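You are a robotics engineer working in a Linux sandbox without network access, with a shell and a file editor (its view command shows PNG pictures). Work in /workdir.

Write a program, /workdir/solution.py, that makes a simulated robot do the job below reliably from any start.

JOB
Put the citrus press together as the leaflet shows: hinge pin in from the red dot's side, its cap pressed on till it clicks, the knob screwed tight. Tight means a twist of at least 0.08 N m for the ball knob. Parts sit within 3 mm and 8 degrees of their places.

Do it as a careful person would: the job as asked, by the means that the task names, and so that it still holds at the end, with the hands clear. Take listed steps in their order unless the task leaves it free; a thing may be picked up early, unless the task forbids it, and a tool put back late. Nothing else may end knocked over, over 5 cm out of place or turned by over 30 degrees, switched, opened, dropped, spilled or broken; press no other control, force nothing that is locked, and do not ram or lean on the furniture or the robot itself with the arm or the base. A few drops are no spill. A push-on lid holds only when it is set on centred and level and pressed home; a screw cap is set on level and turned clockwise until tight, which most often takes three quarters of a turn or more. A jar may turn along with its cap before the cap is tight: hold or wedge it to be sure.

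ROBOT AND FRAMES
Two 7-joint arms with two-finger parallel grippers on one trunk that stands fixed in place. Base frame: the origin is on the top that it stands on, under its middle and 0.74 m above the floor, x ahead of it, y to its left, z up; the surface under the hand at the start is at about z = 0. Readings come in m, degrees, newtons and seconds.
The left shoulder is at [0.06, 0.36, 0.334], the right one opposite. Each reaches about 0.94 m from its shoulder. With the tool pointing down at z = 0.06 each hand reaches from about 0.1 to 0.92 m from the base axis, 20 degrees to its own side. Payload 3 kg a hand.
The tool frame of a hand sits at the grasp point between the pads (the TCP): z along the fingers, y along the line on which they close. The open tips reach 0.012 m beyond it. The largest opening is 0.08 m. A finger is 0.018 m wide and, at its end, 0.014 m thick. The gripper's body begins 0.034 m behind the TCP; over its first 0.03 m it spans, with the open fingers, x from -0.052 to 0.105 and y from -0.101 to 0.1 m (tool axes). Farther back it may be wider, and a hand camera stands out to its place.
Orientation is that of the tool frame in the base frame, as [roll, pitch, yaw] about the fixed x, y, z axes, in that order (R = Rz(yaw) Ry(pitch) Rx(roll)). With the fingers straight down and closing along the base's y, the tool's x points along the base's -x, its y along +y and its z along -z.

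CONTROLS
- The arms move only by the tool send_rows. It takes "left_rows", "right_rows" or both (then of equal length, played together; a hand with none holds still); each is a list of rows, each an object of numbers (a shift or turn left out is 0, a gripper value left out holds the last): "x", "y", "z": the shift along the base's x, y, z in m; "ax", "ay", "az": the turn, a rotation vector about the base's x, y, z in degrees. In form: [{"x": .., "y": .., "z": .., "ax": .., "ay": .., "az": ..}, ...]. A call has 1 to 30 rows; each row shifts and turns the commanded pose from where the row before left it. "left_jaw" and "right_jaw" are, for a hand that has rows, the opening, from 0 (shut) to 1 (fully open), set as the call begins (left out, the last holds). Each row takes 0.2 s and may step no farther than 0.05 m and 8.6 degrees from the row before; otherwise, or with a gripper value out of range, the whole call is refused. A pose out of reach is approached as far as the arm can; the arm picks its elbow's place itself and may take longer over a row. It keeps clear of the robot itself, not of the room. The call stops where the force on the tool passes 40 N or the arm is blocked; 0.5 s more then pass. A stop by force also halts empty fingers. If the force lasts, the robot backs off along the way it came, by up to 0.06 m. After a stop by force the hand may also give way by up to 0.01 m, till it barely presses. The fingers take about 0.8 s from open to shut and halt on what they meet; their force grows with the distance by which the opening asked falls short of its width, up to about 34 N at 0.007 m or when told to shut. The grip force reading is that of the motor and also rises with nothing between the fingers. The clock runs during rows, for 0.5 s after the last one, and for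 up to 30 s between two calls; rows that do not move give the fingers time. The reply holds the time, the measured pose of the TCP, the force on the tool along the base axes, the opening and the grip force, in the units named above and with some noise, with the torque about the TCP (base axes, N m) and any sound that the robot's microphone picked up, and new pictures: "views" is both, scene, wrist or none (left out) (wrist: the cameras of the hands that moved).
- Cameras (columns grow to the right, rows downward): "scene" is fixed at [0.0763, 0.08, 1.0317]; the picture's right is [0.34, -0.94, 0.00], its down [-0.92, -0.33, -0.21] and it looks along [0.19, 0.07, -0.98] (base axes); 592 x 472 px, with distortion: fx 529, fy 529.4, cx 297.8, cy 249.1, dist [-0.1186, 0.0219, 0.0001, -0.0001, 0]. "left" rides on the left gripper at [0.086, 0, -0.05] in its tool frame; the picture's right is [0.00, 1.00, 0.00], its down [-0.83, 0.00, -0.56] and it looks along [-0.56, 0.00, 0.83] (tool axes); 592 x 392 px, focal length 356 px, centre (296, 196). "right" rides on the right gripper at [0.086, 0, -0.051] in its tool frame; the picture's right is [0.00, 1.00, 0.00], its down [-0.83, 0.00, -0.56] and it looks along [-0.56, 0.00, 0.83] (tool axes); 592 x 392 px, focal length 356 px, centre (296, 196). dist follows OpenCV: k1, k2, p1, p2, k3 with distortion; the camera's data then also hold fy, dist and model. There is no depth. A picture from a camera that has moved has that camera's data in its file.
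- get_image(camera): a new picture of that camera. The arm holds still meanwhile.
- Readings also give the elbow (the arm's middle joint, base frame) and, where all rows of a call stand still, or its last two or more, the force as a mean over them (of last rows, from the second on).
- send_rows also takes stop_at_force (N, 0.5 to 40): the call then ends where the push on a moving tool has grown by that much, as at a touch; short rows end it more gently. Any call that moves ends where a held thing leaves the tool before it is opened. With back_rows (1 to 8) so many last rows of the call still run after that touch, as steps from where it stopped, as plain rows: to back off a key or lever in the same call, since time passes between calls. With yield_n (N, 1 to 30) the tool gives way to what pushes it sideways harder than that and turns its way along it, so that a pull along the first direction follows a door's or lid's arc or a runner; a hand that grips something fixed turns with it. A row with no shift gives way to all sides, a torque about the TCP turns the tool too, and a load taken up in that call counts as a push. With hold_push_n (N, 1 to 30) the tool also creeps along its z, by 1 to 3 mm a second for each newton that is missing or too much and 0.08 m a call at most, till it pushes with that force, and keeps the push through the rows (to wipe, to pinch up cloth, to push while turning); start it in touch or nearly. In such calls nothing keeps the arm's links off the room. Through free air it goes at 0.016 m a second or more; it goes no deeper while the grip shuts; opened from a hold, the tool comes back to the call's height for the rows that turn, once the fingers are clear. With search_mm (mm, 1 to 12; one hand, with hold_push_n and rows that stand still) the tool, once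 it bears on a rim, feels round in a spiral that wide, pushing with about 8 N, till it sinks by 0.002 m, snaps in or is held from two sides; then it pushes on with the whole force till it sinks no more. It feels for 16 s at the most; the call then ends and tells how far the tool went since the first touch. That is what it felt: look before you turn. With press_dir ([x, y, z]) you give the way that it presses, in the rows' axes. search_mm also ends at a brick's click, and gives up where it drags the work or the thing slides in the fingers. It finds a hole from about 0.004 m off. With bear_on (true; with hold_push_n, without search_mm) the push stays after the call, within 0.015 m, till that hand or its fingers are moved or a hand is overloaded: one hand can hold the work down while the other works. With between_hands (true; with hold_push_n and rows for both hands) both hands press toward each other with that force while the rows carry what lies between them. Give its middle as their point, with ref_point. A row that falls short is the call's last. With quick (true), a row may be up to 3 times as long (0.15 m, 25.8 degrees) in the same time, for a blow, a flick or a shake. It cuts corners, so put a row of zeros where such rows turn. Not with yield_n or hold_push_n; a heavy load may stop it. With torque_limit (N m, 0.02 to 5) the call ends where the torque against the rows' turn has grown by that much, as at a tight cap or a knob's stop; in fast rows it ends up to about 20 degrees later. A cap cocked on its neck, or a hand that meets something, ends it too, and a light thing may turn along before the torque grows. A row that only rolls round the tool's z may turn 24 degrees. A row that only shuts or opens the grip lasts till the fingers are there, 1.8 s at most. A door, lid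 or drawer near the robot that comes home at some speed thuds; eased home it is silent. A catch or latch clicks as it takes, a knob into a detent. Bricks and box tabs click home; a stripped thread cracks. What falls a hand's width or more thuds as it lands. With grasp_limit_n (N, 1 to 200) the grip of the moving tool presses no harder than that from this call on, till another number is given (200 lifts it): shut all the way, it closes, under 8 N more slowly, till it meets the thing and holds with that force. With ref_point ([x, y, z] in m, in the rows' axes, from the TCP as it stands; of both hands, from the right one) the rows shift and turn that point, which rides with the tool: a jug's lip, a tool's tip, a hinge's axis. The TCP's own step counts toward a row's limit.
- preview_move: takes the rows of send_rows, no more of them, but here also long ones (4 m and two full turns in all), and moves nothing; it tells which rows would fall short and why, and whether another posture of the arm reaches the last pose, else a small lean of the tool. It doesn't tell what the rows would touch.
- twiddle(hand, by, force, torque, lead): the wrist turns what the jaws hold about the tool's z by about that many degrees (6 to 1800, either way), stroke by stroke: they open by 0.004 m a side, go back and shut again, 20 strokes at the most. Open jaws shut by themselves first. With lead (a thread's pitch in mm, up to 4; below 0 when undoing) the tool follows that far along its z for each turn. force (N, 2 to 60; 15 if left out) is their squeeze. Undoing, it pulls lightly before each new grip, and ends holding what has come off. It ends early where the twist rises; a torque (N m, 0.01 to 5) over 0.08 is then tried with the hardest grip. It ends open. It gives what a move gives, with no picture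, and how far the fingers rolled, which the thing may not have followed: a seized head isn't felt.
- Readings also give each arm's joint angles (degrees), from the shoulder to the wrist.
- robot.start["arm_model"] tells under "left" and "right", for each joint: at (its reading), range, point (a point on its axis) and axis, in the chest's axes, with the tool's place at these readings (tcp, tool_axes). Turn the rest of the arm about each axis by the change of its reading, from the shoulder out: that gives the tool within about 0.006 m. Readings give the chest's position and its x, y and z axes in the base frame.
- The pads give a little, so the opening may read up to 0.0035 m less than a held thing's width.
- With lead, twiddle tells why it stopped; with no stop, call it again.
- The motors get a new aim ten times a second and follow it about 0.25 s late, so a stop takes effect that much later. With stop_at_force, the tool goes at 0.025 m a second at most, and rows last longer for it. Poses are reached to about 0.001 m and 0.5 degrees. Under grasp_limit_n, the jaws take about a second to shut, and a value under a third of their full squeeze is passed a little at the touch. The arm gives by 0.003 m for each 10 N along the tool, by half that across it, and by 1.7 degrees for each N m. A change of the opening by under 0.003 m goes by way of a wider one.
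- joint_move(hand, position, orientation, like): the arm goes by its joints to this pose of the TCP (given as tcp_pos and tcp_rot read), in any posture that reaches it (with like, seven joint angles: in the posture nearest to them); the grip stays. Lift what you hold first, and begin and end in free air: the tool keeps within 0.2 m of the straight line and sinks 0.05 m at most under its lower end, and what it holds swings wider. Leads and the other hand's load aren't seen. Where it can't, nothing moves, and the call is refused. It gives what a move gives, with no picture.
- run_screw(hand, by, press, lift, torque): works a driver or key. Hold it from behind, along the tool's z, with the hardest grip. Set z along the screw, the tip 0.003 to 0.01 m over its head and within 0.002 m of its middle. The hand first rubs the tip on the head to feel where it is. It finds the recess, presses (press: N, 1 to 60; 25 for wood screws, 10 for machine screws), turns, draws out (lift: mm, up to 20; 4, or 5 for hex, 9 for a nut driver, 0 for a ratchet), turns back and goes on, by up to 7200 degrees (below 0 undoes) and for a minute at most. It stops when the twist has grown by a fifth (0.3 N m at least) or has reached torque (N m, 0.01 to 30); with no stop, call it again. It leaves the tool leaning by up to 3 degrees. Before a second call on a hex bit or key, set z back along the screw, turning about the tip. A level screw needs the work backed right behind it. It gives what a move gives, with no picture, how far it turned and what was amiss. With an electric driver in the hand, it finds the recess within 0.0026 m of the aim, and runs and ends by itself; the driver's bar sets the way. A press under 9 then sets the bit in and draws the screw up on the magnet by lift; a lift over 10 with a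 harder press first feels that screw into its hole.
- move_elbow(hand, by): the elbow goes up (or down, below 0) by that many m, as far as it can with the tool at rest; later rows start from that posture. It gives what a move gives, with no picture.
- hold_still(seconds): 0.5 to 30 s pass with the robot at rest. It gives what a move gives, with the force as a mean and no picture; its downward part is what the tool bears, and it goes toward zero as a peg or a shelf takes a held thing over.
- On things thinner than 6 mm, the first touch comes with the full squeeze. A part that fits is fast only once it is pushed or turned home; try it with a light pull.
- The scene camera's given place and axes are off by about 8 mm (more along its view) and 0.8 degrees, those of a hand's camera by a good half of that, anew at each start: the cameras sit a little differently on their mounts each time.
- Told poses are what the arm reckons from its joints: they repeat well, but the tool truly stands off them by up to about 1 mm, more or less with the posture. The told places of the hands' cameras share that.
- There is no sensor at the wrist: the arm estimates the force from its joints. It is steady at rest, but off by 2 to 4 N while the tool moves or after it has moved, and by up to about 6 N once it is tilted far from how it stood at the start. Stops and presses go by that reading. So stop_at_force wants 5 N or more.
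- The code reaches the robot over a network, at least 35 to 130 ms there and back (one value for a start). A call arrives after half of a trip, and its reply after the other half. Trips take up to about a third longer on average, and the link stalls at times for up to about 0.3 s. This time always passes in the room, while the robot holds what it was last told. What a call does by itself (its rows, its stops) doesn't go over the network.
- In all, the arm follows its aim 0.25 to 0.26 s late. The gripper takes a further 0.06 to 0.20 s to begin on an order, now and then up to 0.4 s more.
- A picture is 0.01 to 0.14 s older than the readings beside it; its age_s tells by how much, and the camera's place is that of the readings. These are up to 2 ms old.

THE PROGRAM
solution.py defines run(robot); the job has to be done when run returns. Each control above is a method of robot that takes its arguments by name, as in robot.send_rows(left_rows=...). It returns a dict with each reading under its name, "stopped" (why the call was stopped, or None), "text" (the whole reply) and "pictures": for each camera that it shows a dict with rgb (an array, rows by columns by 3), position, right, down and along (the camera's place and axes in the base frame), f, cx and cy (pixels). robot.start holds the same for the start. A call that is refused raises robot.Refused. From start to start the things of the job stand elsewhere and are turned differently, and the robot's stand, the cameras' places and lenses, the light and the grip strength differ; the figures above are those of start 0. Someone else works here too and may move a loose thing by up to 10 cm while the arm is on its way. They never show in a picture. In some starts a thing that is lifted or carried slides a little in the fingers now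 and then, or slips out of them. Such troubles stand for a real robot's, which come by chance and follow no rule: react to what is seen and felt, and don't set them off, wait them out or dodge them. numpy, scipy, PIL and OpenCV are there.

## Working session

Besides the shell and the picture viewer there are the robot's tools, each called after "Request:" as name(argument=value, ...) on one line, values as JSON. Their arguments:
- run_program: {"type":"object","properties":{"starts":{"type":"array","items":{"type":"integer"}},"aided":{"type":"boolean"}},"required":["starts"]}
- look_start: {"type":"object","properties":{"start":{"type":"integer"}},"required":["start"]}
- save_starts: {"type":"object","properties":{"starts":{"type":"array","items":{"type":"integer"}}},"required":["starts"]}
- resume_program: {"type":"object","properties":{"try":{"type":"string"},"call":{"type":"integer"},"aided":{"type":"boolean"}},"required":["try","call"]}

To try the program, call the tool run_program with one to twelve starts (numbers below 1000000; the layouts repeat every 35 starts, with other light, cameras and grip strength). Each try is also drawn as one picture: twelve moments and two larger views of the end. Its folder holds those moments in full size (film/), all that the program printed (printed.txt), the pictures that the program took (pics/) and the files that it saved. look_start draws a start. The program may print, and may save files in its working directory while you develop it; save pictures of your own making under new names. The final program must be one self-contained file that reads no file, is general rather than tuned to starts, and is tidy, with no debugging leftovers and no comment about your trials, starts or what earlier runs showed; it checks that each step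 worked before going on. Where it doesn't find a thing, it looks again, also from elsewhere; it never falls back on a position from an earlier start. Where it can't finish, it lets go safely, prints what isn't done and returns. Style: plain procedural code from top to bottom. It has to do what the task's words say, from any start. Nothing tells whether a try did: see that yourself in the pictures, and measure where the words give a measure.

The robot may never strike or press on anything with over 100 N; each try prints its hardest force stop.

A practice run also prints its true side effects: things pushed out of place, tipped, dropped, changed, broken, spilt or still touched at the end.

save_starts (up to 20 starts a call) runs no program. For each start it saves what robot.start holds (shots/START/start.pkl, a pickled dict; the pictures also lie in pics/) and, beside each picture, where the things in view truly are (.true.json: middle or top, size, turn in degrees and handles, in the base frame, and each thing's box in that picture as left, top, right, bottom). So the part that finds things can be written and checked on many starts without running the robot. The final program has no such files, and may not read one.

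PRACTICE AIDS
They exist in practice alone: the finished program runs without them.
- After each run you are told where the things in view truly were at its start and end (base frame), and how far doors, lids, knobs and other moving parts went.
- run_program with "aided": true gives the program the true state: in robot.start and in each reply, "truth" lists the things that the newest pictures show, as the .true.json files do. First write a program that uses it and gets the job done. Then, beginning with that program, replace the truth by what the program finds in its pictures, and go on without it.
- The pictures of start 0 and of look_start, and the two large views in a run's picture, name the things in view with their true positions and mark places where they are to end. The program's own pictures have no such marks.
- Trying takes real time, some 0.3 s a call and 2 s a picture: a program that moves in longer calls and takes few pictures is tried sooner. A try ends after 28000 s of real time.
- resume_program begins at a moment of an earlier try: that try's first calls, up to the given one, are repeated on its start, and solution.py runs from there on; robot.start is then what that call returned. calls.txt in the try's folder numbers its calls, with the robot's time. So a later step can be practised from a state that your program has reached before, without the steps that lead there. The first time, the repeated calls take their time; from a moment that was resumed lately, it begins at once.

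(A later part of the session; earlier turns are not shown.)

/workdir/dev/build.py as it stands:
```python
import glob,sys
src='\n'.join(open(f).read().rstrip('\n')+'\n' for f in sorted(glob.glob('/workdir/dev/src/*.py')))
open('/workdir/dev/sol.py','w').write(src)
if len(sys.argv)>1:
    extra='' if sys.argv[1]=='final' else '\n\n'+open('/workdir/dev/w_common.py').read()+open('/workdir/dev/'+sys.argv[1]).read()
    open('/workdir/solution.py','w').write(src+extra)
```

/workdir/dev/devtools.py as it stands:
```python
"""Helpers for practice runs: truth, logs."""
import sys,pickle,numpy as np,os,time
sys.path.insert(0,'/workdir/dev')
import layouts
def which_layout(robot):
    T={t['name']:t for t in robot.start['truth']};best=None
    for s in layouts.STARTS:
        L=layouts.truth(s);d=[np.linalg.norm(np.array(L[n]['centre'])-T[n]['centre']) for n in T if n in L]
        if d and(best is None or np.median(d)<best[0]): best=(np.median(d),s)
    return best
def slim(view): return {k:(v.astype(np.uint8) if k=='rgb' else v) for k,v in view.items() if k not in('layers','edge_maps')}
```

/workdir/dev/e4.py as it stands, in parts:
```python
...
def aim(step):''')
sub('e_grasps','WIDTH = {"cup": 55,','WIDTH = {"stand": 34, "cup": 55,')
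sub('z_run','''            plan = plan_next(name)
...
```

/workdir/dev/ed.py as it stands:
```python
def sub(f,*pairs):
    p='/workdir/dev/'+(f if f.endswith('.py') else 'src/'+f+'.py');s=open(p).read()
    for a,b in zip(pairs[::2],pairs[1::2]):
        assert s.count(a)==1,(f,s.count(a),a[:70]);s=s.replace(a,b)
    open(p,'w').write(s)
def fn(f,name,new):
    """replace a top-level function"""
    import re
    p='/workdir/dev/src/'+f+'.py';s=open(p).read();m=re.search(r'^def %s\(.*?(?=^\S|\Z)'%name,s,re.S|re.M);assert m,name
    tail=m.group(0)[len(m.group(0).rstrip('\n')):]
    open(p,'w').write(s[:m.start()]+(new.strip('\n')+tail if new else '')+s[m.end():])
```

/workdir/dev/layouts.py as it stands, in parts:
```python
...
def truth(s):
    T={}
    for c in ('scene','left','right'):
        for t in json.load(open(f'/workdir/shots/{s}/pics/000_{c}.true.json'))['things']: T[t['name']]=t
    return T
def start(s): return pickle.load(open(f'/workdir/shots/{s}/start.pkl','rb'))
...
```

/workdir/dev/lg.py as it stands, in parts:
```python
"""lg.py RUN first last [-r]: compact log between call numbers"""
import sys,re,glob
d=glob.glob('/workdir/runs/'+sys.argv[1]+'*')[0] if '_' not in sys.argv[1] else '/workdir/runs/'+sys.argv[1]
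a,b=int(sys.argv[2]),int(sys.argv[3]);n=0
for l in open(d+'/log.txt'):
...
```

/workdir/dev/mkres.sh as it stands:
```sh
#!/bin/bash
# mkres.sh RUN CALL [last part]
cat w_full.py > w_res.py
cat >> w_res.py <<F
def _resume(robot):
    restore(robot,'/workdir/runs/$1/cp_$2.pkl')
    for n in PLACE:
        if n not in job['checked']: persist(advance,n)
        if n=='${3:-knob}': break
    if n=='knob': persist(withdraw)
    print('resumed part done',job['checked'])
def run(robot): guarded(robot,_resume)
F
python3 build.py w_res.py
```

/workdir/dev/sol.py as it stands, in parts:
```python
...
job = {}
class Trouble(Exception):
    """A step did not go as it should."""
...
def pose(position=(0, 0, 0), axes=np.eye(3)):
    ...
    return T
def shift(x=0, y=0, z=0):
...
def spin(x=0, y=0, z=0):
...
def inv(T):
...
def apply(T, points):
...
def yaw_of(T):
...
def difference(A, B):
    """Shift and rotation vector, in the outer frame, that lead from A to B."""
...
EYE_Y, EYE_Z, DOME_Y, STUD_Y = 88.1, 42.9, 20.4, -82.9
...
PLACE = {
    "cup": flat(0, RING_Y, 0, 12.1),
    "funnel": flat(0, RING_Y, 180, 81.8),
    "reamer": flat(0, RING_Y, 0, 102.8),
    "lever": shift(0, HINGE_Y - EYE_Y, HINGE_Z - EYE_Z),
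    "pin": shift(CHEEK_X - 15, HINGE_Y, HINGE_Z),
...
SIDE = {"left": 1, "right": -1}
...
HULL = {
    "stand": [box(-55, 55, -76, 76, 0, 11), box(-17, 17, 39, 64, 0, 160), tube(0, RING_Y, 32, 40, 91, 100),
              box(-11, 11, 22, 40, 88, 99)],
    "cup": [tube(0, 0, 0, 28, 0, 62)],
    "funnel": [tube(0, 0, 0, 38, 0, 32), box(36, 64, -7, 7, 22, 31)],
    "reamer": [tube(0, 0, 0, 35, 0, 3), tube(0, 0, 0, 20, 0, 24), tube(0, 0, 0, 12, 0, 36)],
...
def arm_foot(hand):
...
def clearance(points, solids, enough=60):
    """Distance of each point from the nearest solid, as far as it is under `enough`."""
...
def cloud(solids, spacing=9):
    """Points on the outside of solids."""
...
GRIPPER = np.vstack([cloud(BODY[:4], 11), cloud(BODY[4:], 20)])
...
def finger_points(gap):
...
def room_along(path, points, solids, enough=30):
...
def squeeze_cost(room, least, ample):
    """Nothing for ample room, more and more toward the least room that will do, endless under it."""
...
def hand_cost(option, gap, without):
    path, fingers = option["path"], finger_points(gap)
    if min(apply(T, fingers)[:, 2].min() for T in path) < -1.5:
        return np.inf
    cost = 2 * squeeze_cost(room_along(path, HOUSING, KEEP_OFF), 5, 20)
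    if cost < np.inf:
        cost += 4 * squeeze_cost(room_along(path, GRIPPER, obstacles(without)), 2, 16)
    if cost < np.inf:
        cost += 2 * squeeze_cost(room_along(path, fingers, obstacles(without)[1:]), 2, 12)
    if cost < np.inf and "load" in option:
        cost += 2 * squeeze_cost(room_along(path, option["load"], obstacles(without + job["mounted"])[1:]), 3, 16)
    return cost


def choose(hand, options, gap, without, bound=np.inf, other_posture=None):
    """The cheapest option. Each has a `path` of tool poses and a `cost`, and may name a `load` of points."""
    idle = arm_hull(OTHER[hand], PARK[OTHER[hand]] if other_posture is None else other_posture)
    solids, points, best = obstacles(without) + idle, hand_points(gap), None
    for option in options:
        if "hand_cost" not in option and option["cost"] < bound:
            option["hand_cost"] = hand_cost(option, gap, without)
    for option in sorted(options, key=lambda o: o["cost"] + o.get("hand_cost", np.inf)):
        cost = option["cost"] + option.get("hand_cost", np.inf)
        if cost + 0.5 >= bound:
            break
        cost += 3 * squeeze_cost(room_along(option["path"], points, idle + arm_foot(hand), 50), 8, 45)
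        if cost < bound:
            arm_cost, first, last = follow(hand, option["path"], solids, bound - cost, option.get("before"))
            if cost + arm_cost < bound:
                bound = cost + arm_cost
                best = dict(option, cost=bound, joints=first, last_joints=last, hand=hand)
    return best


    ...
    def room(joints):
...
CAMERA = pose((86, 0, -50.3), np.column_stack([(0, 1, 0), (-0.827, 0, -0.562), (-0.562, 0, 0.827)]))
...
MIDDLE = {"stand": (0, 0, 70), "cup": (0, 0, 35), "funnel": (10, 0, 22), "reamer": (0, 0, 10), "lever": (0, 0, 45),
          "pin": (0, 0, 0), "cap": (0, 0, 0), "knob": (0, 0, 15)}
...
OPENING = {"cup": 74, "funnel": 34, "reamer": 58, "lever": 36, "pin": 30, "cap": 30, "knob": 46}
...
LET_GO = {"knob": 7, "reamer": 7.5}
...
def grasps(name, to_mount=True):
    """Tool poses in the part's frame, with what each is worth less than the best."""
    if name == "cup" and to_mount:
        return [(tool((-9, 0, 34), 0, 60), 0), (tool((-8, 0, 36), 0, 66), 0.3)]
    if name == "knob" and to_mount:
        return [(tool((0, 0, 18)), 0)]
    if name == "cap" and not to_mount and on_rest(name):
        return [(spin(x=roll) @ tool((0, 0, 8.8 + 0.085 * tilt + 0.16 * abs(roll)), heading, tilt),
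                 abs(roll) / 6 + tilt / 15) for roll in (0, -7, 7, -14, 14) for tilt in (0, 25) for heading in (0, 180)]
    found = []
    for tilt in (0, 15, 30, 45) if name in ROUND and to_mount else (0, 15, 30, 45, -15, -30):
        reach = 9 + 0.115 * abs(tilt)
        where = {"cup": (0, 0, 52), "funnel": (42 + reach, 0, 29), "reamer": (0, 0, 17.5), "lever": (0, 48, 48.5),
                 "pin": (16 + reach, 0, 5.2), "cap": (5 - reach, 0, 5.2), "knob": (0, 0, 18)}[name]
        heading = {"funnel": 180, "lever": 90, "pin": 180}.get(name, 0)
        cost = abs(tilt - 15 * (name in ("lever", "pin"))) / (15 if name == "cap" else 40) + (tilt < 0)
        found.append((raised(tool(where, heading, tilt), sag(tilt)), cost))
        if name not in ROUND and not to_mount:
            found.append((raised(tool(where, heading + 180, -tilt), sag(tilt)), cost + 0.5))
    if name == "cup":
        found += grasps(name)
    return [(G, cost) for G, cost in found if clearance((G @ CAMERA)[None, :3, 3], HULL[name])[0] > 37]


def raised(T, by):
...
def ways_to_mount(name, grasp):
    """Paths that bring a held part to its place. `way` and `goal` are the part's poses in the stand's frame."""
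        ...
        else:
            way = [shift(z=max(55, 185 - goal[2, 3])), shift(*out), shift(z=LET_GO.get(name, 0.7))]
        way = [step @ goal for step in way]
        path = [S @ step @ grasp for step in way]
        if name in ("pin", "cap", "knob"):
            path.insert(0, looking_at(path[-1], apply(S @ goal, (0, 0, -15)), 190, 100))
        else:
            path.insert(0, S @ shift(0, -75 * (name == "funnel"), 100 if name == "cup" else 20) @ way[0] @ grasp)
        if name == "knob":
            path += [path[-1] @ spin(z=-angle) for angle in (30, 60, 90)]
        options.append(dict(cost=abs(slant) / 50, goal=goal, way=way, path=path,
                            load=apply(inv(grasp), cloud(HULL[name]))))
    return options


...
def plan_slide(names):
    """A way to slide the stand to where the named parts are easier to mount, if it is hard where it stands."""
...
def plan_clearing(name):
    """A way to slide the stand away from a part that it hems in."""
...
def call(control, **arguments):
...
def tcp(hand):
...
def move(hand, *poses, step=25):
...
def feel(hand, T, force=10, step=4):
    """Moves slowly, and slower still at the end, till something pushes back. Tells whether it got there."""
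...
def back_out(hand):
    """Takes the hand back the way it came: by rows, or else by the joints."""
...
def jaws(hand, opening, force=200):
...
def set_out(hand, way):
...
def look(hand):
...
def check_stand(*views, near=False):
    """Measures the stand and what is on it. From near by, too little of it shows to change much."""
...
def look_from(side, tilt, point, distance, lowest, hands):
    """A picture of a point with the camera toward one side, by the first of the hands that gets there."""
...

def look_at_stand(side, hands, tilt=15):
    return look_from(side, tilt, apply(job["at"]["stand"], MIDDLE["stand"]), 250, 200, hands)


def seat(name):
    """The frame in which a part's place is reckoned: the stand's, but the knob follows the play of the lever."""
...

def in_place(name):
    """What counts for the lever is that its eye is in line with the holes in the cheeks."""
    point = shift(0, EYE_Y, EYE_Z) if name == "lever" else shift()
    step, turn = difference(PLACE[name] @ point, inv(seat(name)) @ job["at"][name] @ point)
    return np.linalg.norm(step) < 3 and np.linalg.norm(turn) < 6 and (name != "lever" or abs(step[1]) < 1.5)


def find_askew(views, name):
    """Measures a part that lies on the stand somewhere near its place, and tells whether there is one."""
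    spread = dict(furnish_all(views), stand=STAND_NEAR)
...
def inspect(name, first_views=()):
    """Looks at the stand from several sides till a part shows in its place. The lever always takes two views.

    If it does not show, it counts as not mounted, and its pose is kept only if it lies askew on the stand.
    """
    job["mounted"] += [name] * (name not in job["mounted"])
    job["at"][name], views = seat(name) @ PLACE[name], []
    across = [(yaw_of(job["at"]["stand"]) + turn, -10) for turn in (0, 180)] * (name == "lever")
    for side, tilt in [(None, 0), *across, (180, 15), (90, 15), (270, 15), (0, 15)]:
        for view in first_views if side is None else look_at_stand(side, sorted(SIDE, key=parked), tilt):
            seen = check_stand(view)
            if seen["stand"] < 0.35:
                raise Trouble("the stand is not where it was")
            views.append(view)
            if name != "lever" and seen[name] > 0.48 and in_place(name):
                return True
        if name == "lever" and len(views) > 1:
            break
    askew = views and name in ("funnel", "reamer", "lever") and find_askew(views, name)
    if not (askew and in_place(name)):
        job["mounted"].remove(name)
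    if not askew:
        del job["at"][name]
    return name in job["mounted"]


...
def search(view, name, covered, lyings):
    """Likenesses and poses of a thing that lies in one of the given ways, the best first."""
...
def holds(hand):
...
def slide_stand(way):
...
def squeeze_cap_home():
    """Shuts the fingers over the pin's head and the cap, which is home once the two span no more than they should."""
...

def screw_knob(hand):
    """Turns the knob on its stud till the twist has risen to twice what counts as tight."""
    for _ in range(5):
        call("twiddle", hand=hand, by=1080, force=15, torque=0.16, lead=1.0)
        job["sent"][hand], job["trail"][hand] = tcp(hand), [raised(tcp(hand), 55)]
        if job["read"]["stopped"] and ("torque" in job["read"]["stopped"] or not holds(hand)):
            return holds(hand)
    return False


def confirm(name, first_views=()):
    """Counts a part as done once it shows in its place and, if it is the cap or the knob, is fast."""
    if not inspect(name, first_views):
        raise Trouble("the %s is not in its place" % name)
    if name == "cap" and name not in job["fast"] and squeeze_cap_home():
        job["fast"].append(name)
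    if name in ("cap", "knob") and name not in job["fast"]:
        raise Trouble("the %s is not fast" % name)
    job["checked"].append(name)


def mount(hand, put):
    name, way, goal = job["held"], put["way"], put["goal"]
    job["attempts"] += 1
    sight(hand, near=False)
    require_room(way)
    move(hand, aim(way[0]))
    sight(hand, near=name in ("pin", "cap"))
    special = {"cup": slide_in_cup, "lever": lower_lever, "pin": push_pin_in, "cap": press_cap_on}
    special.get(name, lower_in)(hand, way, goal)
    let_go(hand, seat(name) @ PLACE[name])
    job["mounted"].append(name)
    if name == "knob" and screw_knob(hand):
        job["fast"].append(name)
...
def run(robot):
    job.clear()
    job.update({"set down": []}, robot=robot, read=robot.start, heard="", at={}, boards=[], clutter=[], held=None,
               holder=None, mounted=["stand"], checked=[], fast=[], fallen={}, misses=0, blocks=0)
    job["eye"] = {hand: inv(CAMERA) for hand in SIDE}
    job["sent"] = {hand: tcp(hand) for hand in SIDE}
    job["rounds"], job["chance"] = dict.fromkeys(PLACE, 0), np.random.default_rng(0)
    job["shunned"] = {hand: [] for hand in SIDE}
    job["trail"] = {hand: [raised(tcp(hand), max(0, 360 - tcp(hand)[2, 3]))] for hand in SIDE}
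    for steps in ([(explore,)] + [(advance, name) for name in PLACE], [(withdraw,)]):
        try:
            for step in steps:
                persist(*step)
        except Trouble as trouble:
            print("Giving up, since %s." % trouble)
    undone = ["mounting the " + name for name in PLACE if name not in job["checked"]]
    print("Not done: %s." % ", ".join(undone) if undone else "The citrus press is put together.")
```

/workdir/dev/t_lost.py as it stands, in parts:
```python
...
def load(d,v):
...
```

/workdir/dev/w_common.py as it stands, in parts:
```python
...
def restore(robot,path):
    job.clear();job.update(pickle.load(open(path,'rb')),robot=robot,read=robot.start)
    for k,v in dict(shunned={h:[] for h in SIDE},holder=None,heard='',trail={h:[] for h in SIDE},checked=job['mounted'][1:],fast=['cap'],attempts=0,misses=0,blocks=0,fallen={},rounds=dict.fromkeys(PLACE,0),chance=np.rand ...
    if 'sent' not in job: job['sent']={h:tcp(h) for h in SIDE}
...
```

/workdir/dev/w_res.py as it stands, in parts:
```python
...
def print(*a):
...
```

View /workdir/dev/m1.png

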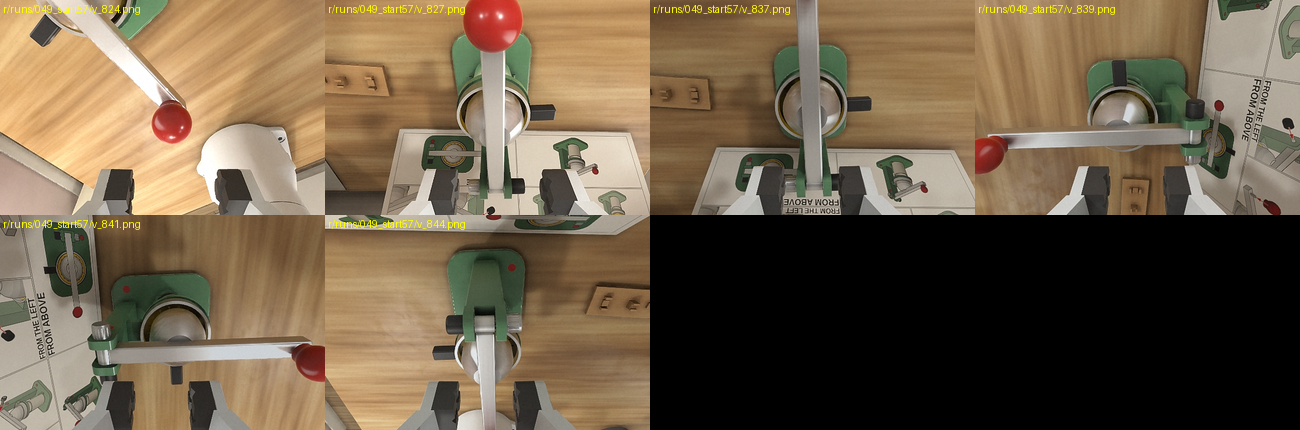

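```bash
cd /workdir/dev && python3 lg.py 049_start46 292 303 | cut -c1-250 | grep -v "swing/hop"; echo; python3 lg.py 049_start58 383 390 -r | cut -c1-330| grep -v FIT; echo; grep -h REFUSED /workdir/runs/049_*/log.txt | cut -c1-220; python3 - <<'E'
import pickle,glob,re
from sol import *
for d in sorted(glob.glob('/workdir/runs/049_*')):
    L=open(d+'/log.txt').read().split('\n');k=[i for i,l in enumerate(L) if 'screw_knob' in l]
    if not k: continue
    F=pickle.load(open(d+'/fits.pkl','rb'))
    a=[int(re.search(r'FIT(\d+)',l).group(1)) for l in L[:k[0]] if 'FIT' in l][-1]
    ya,yb=[yaw_of(F[i][0][0]['tool']) for i in (a,a+1)]
    J=[l for l in L[:k[0]] if ' J [' in l][-1].split(' J ')[1]
    print(d[-7:],L[k[0]].split()[3],'turn about tool z %.0f'%((ya-yb+180)%360-180),J,[re.search(r'rolled: (\S+) strokes: (\d+)',L[i]).groups() for i in k])
E
```

```text
#294 634s fetch/jaws r {still right_jaw: 0.375} -> [183.6 -131.9 95.2] gap 30.0 F [0.2 -0.8 -1]
#295 635s fetch/look r {still pic} -> [183.6 -131.9 95.2] gap 30.0 F [0.5 -0.7 -1]
   FIT155 locate {cap: [0.63 1.92 0 0 0 -0.02] slack: [-0.01 0 0.02 0 0 0]} {cap: 0.92 points: 49.84}
#296 636s fetch/move r {2r[-13.5 -27.5 -25.3 0 0 -0.1]} -> [169.7 -160.2 70.1] gap 30.0 F [2.3 0.5 -0.1]
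#297 637s fetch/look r {still pic} -> [169.9 -160 70.2] gap 30.0 F [2.4 0.3 -0.1]
   FIT156 locate {cap: [-0.02 -0.02 0 0 0 0.48] slack: [-0.05 0 0.08 0 0 0]} {cap: 0.75 points: 51.94}
#298 638s fetch/move r {2r[0 0.1 -30.2 0.1 0 0.4]} -> [170.2 -159.7 39.2] gap 30.0 F [2.3 1 0]
#299 641s fetch/feel r {10r[0 -0.1 -24.9 0 -0.1 0.1] stop_at_force: 10} -> [170.9 -160.3 15.1] gap 30.0 F [2.6 0.3 -0.4]
#300 642s fetch/jaws r {still right_jaw: 0.0} -> [170.8 -160 15.1] gap 30.0 F [0.7 0.1 0.1] stopped in row 1 (right hand): the force on the tool passed its limit at 40 N (the readings are from after the stop); the commanded pose is now the measured o
#301 642s fetch/jaws r {still right_jaw: 0.375} -> [170.8 -160 15] gap 30.0 F [1.2 -0.1 -1.4]
PRINT Trying again since the fingers missed the cap.
#302 645s back_out/move r {9r[13 27.6 79.8 0.1 0 -0.2]} -> [183.7 -132.2 95.5] gap 30.0 F [1.6 -1.6 -1.3]
== advance cap checkpoint 302

#383 798s swing/hop r -> [185.8 210.7 94.8] J [48 30 26 122 36 30 69]
#384 800s fetch/jaws r {still right_jaw: 0.575} -> [185.9 210.6 94.9] gap 46.2 F [-0.3 0 0.5]
#385 801s fetch/look r {still pic} -> [185.9 210.6 94.9] gap 46.2 F [-0.2 -0.2 0.4]
#386 802s fetch/move r {2r[-32.3 18.8 -20.2 0 0 -0.5]} -> [152.6 229.7 74.9] gap 46.2 F [-0.7 0 0.8]
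#387 803s fetch/look r {still pic} -> [152.9 229.6 75.1] gap 46.2 F [-0.8 0.2 0.8]
#388 804s fetch/move r {2r[0.1 0.3 -29.9 0 0 1.5]} -> [153.2 229.9 61.6] gap 46.2 F [-0.4 0.5 0.2]  right hand out of reach approached as far as the arm can: row 2 (row 2: the arm would meet the robots body; short by 0.015 m and 1.0 degrees)
PRINT Trying again since the right hand fell short.
#389 806s back_out/move r {4r[32.3 -19.3 33.3 0 0.1 -0.1]} -> [185.4 210 95.3] gap 46.2 F [0.1 0.9 1.8]
== advance knob checkpoint 389
#390 807s swing/hop r -> [303.3 227 253.4] J [40 26 23 98 20 67 57]

REFUSED set_out/swing/glide/hop left {'like': [84.0, -6.0, -69.0, 159.0, 27.0, 46.0, 63.0]} from [114.0, 14.0, -96.0, 157.0, 47.0, 57.0, 47.0]
REFUSED set_out/swing/glide/hop left {'like': [49.0, -10.0, -57.0, 161.0, 66.0, 40.0, 81.0]} from [99.0, 17.0, -106.0, 159.0, 80.0, 62.0, 74.0]
REFUSED visit/set_out/swing/hop left {'like': [-82.0, -22.0, 59.0, 166.0, -157.0, -17.0, -61.0]} from [-74.0, -21.0, 47.0, 149.0, -126.0, 17.0, -50.0]
start46 l turn about tool z 15 [28.0, -24.0, 9.0, 157.0, 6.0, 47.0, -14.0]  [('1080.0', '7'), ('900.0', '6'), ('191.0', '4')]
start47 r turn about tool z -49 [26.0, 15.0, 27.0, 114.0, -8.0, 53.0, 39.0]  [('970.0', '6'), ('900.0', '6'), ('286.0', '5')]
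start49 l turn about tool z 3 [62.0, -26.0, -6.0, 159.0, -3.0, 47.0, -64.0]  [('1070.0', '7'), ('900.0', '6'), ('184.0', '5')]
start50 r turn about tool z 140 [36.0, 17.0, 10.0, 110.0, -4.0, 54.0, -107.0]  [('1080.0', '7'), ('960.0', '6'), ('118.0', '3')]
start51 r turn about tool z 18 [18.0, -9.0, 45.0, 139.0, 8.0, 48.0, -85.0]  [('1070.0', '7'), ('900.0', '6'), ('191.0', '4')]
start52 r turn about tool z 70 [54.0, 6.0, 8.0, 125.0, -1.0, 50.0, -102.0]  [('1080.0', '7'), ('920.0', '6'), ('136.0', '4')]
start53 r turn about tool z 135 [53.0, 31.0, 6.0, 88.0, -3.0, 62.0, -98.0]  [('1080.0', '7'), ('920.0', '6'), ('136.0', '3')]
start55 r turn about tool z 131 [30.0, -3.0, 37.0, 135.0, 3.0, 47.0, -103.0]  [('1080.0', '7'), ('910.0', '6'), ('136.0', '3')]
start56 r turn about tool z -55 [32.0, 6.0, 16.0, 124.0, -2.0, 50.0, 3.0]  [('1000.0', '7'), ('900.0', '6'), ('261.0', '5')]
start57 r turn about tool z 10 [34.0, 58.0, 61.0, 68.0, -49.0, 80.0, -64.0]  [('130.0', '2'), ('0.0', '0'), ('0.0', '0'), ('0.0', '0'), ('0.0', '0')]
start58 r turn about tool z -49 [33.0, 25.0, 37.0, 103.0, -18.0, 58.0, 21.0]  [('990.0', '7'), ('900.0', '6'), ('261.0', '4')]
```

```bash
cd /workdir/dev && python3 - <<'E'
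from ed import *
sub('e_grasps',
'''"pin": (16 + reach, 0, 5.2), "cap": (5 - reach, 0, 5.2), "knob": (0, 0, 18)}[name]''',
'''"pin": (16 + reach, 0, 6), "cap": (5 - reach, 0, 6), "knob": (0, 0, 18)}[name]''',
'''    return [(G, cost) for G, cost in found if clearance((G @ CAMERA)[None, :3, 3], HULL[name])[0] > 37]
''','''    return [(G, cost) for G, cost in found if clearance((G @ CAMERA)[None, :3, 3], HULL[name])[0] > 37
            and clearance(apply(G, GRIPPER), HULL[name]).min() > 4]
''',
'''        if name == "knob":
            path += [path[-1] @ spin(z=-angle) for angle in (30, 60, 90)]
        options.append(dict(cost=abs(slant) / 50, goal=goal, way=way, path=path,
                            load=apply(inv(grasp), cloud(HULL[name]))))
''','''        screwing = [path[-1] @ spin(z=-angle) for angle in range(30, 360, 30) if name == "knob"]
        options.append(dict(cost=abs(slant) / 50, goal=goal, way=way, path=path + screwing[:3], sweeps=screwing[3:],
                            load=apply(inv(grasp), cloud(HULL[name]))))
''')
sub('d_plan',
'''    """The cheapest option. Each has a `path` of tool poses and a `cost`, and may name a `load` of points."""''',
'''    """The cheapest option. Each has a `path` of tool poses and a `cost`.

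    It may name a `load` of points that ride on the tool, and further poses that the hand `sweeps` through.
    """''',
'''        cost += 3 * squeeze_cost(room_along(option["path"], points, idle + arm_foot(hand), 50), 8, 45)
''','''        swept = option["path"] + option.get("sweeps", [])
        cost += 3 * squeeze_cost(room_along(swept, points, idle + arm_foot(hand), 50), 8, 45)
''',
'''    path, fingers = option["path"], finger_points(gap)
''','''    path, fingers = option["path"] + option.get("sweeps", []), finger_points(gap)
''')
sub('h_see',
'''def look_at_stand(side, hands, tilt=15):
    return look_from(side, tilt, apply(job["at"]["stand"], MIDDLE["stand"]), 250, 200, hands)
''','''def look_at_stand(side, hands, tilt=15, point=MIDDLE["stand"]):
    return look_from(side, tilt, apply(job["at"]["stand"], point), 250, 200, hands)
''',
'''    for side, tilt in [(None, 0), *across, (180, 15), (90, 15), (270, 15), (0, 15)]:
        for view in first_views if side is None else look_at_stand(side, sorted(SIDE, key=parked), tilt):
''','''    point = (0, -75, 120) if name == "knob" else MIDDLE["stand"]
    for side, tilt in [(None, 0), *across, (180, 15), (90, 15), (270, 15), (0, 15)]:
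        for view in first_views if side is None else look_at_stand(side, sorted(SIDE, key=parked), tilt, point):
''')
fn('j_steps','screw_knob','''
def screw_knob(hand):
    """Turns the knob on its stud till the twist has risen to twice what counts as tight."""
    for _ in range(5):
        call("twiddle", hand=hand, by=1080, force=15, torque=0.16, lead=1.0)
        job["sent"][hand], job["trail"][hand] = tcp(hand), [raised(tcp(hand), 55)]
        stopped = job["read"]["stopped"] or ""
        if "torque" in stopped or "blocked" in stopped or not holds(hand):
            break
    job["screwer"] = hand
    return "torque" in stopped and holds(hand)


def screw_knob_again():
    """Comes back to a knob that sits loose on its stud, with the other hand if that has room."""
    grasp = grasps("knob")[0][0]
    ways = list(filter(None, [choose(hand, ways_to_mount("knob", grasp), OPENING["knob"], ["knob"]) for hand in SIDE]))
    if not ways:
        slide = plan_slide(["knob"]) or plan_clearing("knob")
        slide_stand(slide)
        return False
    way = min(ways, key=lambda way: way["cost"] + 6 * (way["hand"] == job["screwer"]))
    hand = way["hand"]
    set_out(hand, way)
    jaws(hand, OPENING["knob"])
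    if check_stand(look(hand))["stand"] < 0.35:
        raise Trouble("the stand is not where it was")
    G = pose(apply(job["at"]["knob"], grasp[:3, 3]), way["path"][3][:3, :3])
    move(hand, raised(G, 55), raised(G, 25))
    tight = feel(hand, G) and screw_knob(hand)
    back_out(hand)
    return tight
''')
sub('j_steps','''    if name == "cap" and name not in job["fast"] and squeeze_cap_home():
        job["fast"].append(name)
    if name in ("cap", "knob") and name not in job["fast"]:
        raise Trouble("the %s is not fast" % name)
    job["checked"].append(name)
''','''    fasten = {"cap": squeeze_cap_home, "knob": screw_knob_again}.get(name)
    if fasten and name not in job["fast"]:
        if not fasten():
            raise Trouble("the %s is not fast" % name)
        job["fast"].append(name)
        return confirm(name)
    job["checked"].append(name)
''')
sub('z_run','fallen={}, misses=0, blocks=0)','fallen={}, misses=0, blocks=0, screwer=None)')
sub('w_common.py','misses=0,blocks=0,','misses=0,blocks=0,screwer="right",')
E
grep -h "screw_knob" /workdir/runs/049_start5[0-3]/log.txt | sed -e 's/.*mount\/screw_knob//' -e "s/{'by.*lead': 1.0}//" | cut -c1-250 | tail -4; python3 build.py; python3 t_names.py | tail -3; grep -n "def plan_slide" -A16 sol.py | head -5
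```

```text
 r  -> [298.9, 126.6, 173.8] gap 42.2 F [0.1, -0.8, 0.8] the twist at the wrist rose to the torque asked for fingers rolled: 136.0 strokes: 4 stopped: the twist at the wrist rose to the torque asked for
 r  -> [415.3, 233.9, 177.3] gap 41.9 F [0.0, -0.1, -0.3]  fingers rolled: 1080.0 strokes: 7
 r  -> [415.5, 235.1, 174.6] gap 41.9 F [0.1, -0.2, 0.7]  fingers rolled: 920.0 strokes: 6
 r  -> [415.8, 234.6, 173.4] gap 42.4 F [0.9, -0.9, 0.1] the twist at the wrist rose to the torque asked for fingers rolled: 136.0 strokes: 3 stopped: the twist at the wrist rose to the torque asked for
unused local goal in lower_in
unused {'run', '_'}
long lines []
862:def plan_slide(names):
863-    """A way to slide the stand to where the named parts are easier to mount, if it is hard where it stands."""
864-    S, best, bound = job["at"]["stand"], None, difficulty(names, 20) - 2.5
865-    ways = filter(None, map(way_to_slide, stand_places()))
866-    for _ in range(16):
```

```bash
cd /workdir/dev && python3 - <<'E'
from ed import *
fn('h_see','in_place','''
def in_place(name):
    """What counts for the lever is that its eye is in line with the holes in the cheeks. A loose knob sits high."""
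    point = shift(0, EYE_Y, EYE_Z) if name == "lever" else shift()
    step, turn = difference(PLACE[name] @ point, inv(seat(name)) @ job["at"][name] @ point)
    if name == "knob" and name not in job["fast"]:
        step[2] -= np.clip(step[2], 0, LET_GO[name])
    return np.linalg.norm(step) < 3 and np.linalg.norm(turn) < 6 and (name != "lever" or abs(step[1]) < 1.5)
''')
sub('j_steps','''        slide = plan_slide(["knob"]) or plan_clearing("knob")
        slide_stand(slide)
''','''        slide_stand(plan_slide(["knob"]) or plan_clearing("knob"))
''')
E
./mkres.sh 049_start57 827 knob; (timeout 500 python3 fake.py 19 22 3 4 5 > /tmp/f1.txt 2>&1 &)
```

```text
(no output)
```

```bash
cd /workdir/dev && timeout 330 python3 fake.py 1 27 24 2 > /tmp/f2.txt 2>&1; sleep 20; cat /tmp/f1.txt /tmp/f2.txt | cut -c1-260 | tail -30
```

```text
19 CUP:r-30/6 cup:l60/6 SLIDEl0[-30, -60, -30] fun:l30/7 rea:r15/2 SLIDEl0[-30, 30, 90] LEV:l30/2 lev:r30/2 SLIDEl60[-60, 0, 30] pin:l45/5 CAP:l24/10 cap:l0/10 kno:r0/1 hops 185 jump 134s
22 cup:l60/6 FUN:l30/3 fun:l45/3 rea:r15/2 SLIDEl60[-90, -30, 60] LEV:l30/3 lev:r15/3 pin:l15/4 CAP:l0/6 cap:l0/6 KNO:l45/2 kno:r0/3 hops 165 jump 90s
 3 CUP:l45/6 cup:l60/6 fun:l15/7 rea:r15/2 LEV:l-15/4 lev:r15/4 pin:l45/9 CAP:r0/7 cap:r30/7 kno:r0/2 hops 160 jump 71s
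 1 CUP:r45/6 cup:l60/6 FUN:l15/5 fun:r0/5 rea:r0/2 lev:r30/7 pin:l0/4 CAP:r0/6 cap:l15/6 KNO:r30/1 kno:r0/1 hops 180 jump 76s
27 cup:l60/6 fun:l45/5 rea:l45/9 SLIDEl60[-60, -180, 90] lev:l0/5 pin:l15/4 SLIDEl60[0, -60, 0] CAP:l25/7 cap:r0/7 kno:r0/2 hops 135 jump 49s
24 cup:l60/7 fun:l15/3 rea:l15/2 LEV:l60/3 SLIDEr0[-60, 120, 60] lev:r30/3 pin:l15/4 CAP:r0/5 cap:r15/5 kno:r0/3 hops 132 jump 95s
```

```bash
cd /workdir/dev && pkill -f fake.py; cat /tmp/f1.txt | tail -2 | cut -c1-250; grep -n "def which_layout" -A10 devtools.py; cat w_full.py > w_inj.py; cat >> w_inj.py <<'E'
_screw=screw_knob
def screw_knob(hand):
    layout=devtools.which_layout(job['robot'])[1]%35
    if layout in (25,26) and job['screwer'] is None:
        if layout==26: call("twiddle", hand=hand, by=300, force=15, torque=0.16, lead=1.0)
        job["sent"][hand], job["trail"][hand] = tcp(hand), [raised(tcp(hand), 55)]
        job['screwer']=hand;print('dev: first screwing cut short');return False
    return _screw(hand)
E
python3 build.py w_inj.py; python3 - <<'E'
import sys,pickle,glob;sys.path.insert(0,'/workdir/dev')
import devtools
class R: pass
for s in (25,26,3):
    r=R();r.start=pickle.load(open('/workdir/shots/%d/start.pkl'%s,'rb'));print(s,devtools.which_layout(r))
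E
cp -r src /tmp/src_050
```

```text
22 cup:l60/6 FUN:l30/3 fun:l45/3 rea:r15/2 SLIDEl60[-90, -30, 60] LEV:l30/3 lev:r15/3 pin:l15/4 CAP:l0/6 cap:l0/6 KNO:l45/2 kno:r0/3 hops 165 jump 90s
 3 CUP:l45/6 cup:l60/6 fun:l15/7 rea:r15/2 LEV:l-15/4 lev:r15/4 pin:l45/9 CAP:r0/7 cap:r30/7 kno:r0/2 hops 160 jump 71s
5:def which_layout(robot):
6-    T={t['name']:t for t in robot.start['truth']};best=None
7-    for s in layouts.STARTS:
8-        L=layouts.truth(s);d=[np.linalg.norm(np.array(L[n]['centre'])-T[n]['centre']) for n in T if n in L]
9-        if d and(best is None or np.median(d)<best[0]): best=(np.median(d),s)
10-    return best
11-def slim(view): return {k:(v.astype(np.uint8) if k=='rgb' else v) for k,v in view.items() if k not in('layers','edge_maps')}Traceback (most recent call last):
  File "<stdin>", line 5, in <module>
  File "/workdir/dev/devtools.py", line 6, in which_layout
    T={t['name']:t for t in robot.start['truth']};best=None
                            ~~~~~~~~~~~^^^^^^^^^
KeyError: 'truth'
```

```bash
cd /workdir/dev && cat w_full.py > w_inj.py; cat >> w_inj.py <<'E'
import layouts
_screw=screw_knob;_explore=explore
def explore():
    r=_explore()
    for s in (25,26):
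        L=layouts.truth(s)
        d=[np.linalg.norm(np.array(L[k]['centre'][:2])*1e3-job['at'][n][:2,3]) for k,n in (('green press stand','stand'),('ball knob','knob'),('reamer cone','reamer')) if n in job['at']]
        if sorted(d)[1]<12: job['inject']=s
    return r
def screw_knob(hand):
    if job.get('inject') and job['screwer'] is None:
        if job['inject']==26: call("twiddle", hand=hand, by=300, force=15, torque=0.16, lead=1.0)
        job["sent"][hand], job["trail"][hand] = tcp(hand), [raised(tcp(hand), 55)]
        job['screwer']=hand;print('dev: first screwing cut short');return False
    return _screw(hand)
E
python3 build.py w_inj.py; python3 - <<'E'
import layouts
for s in (25,26):
    L=layouts.truth(s);print({k:L[k]['centre'] for k in ('green press stand','ball knob','reamer cone')})
E
cd /workdir && python3 -c "import solution"
```

```text
{'green press stand': [0.406, 0.206, 0.08], 'ball knob': [0.174, 0.275, 0.015], 'reamer cone': [0.463, -0.005, 0.018]}
{'green press stand': [0.402, 0.159, 0.08], 'ball knob': [0.105, 0.009, 0.015], 'reamer cone': [0.475, -0.082, 0.018]}
```

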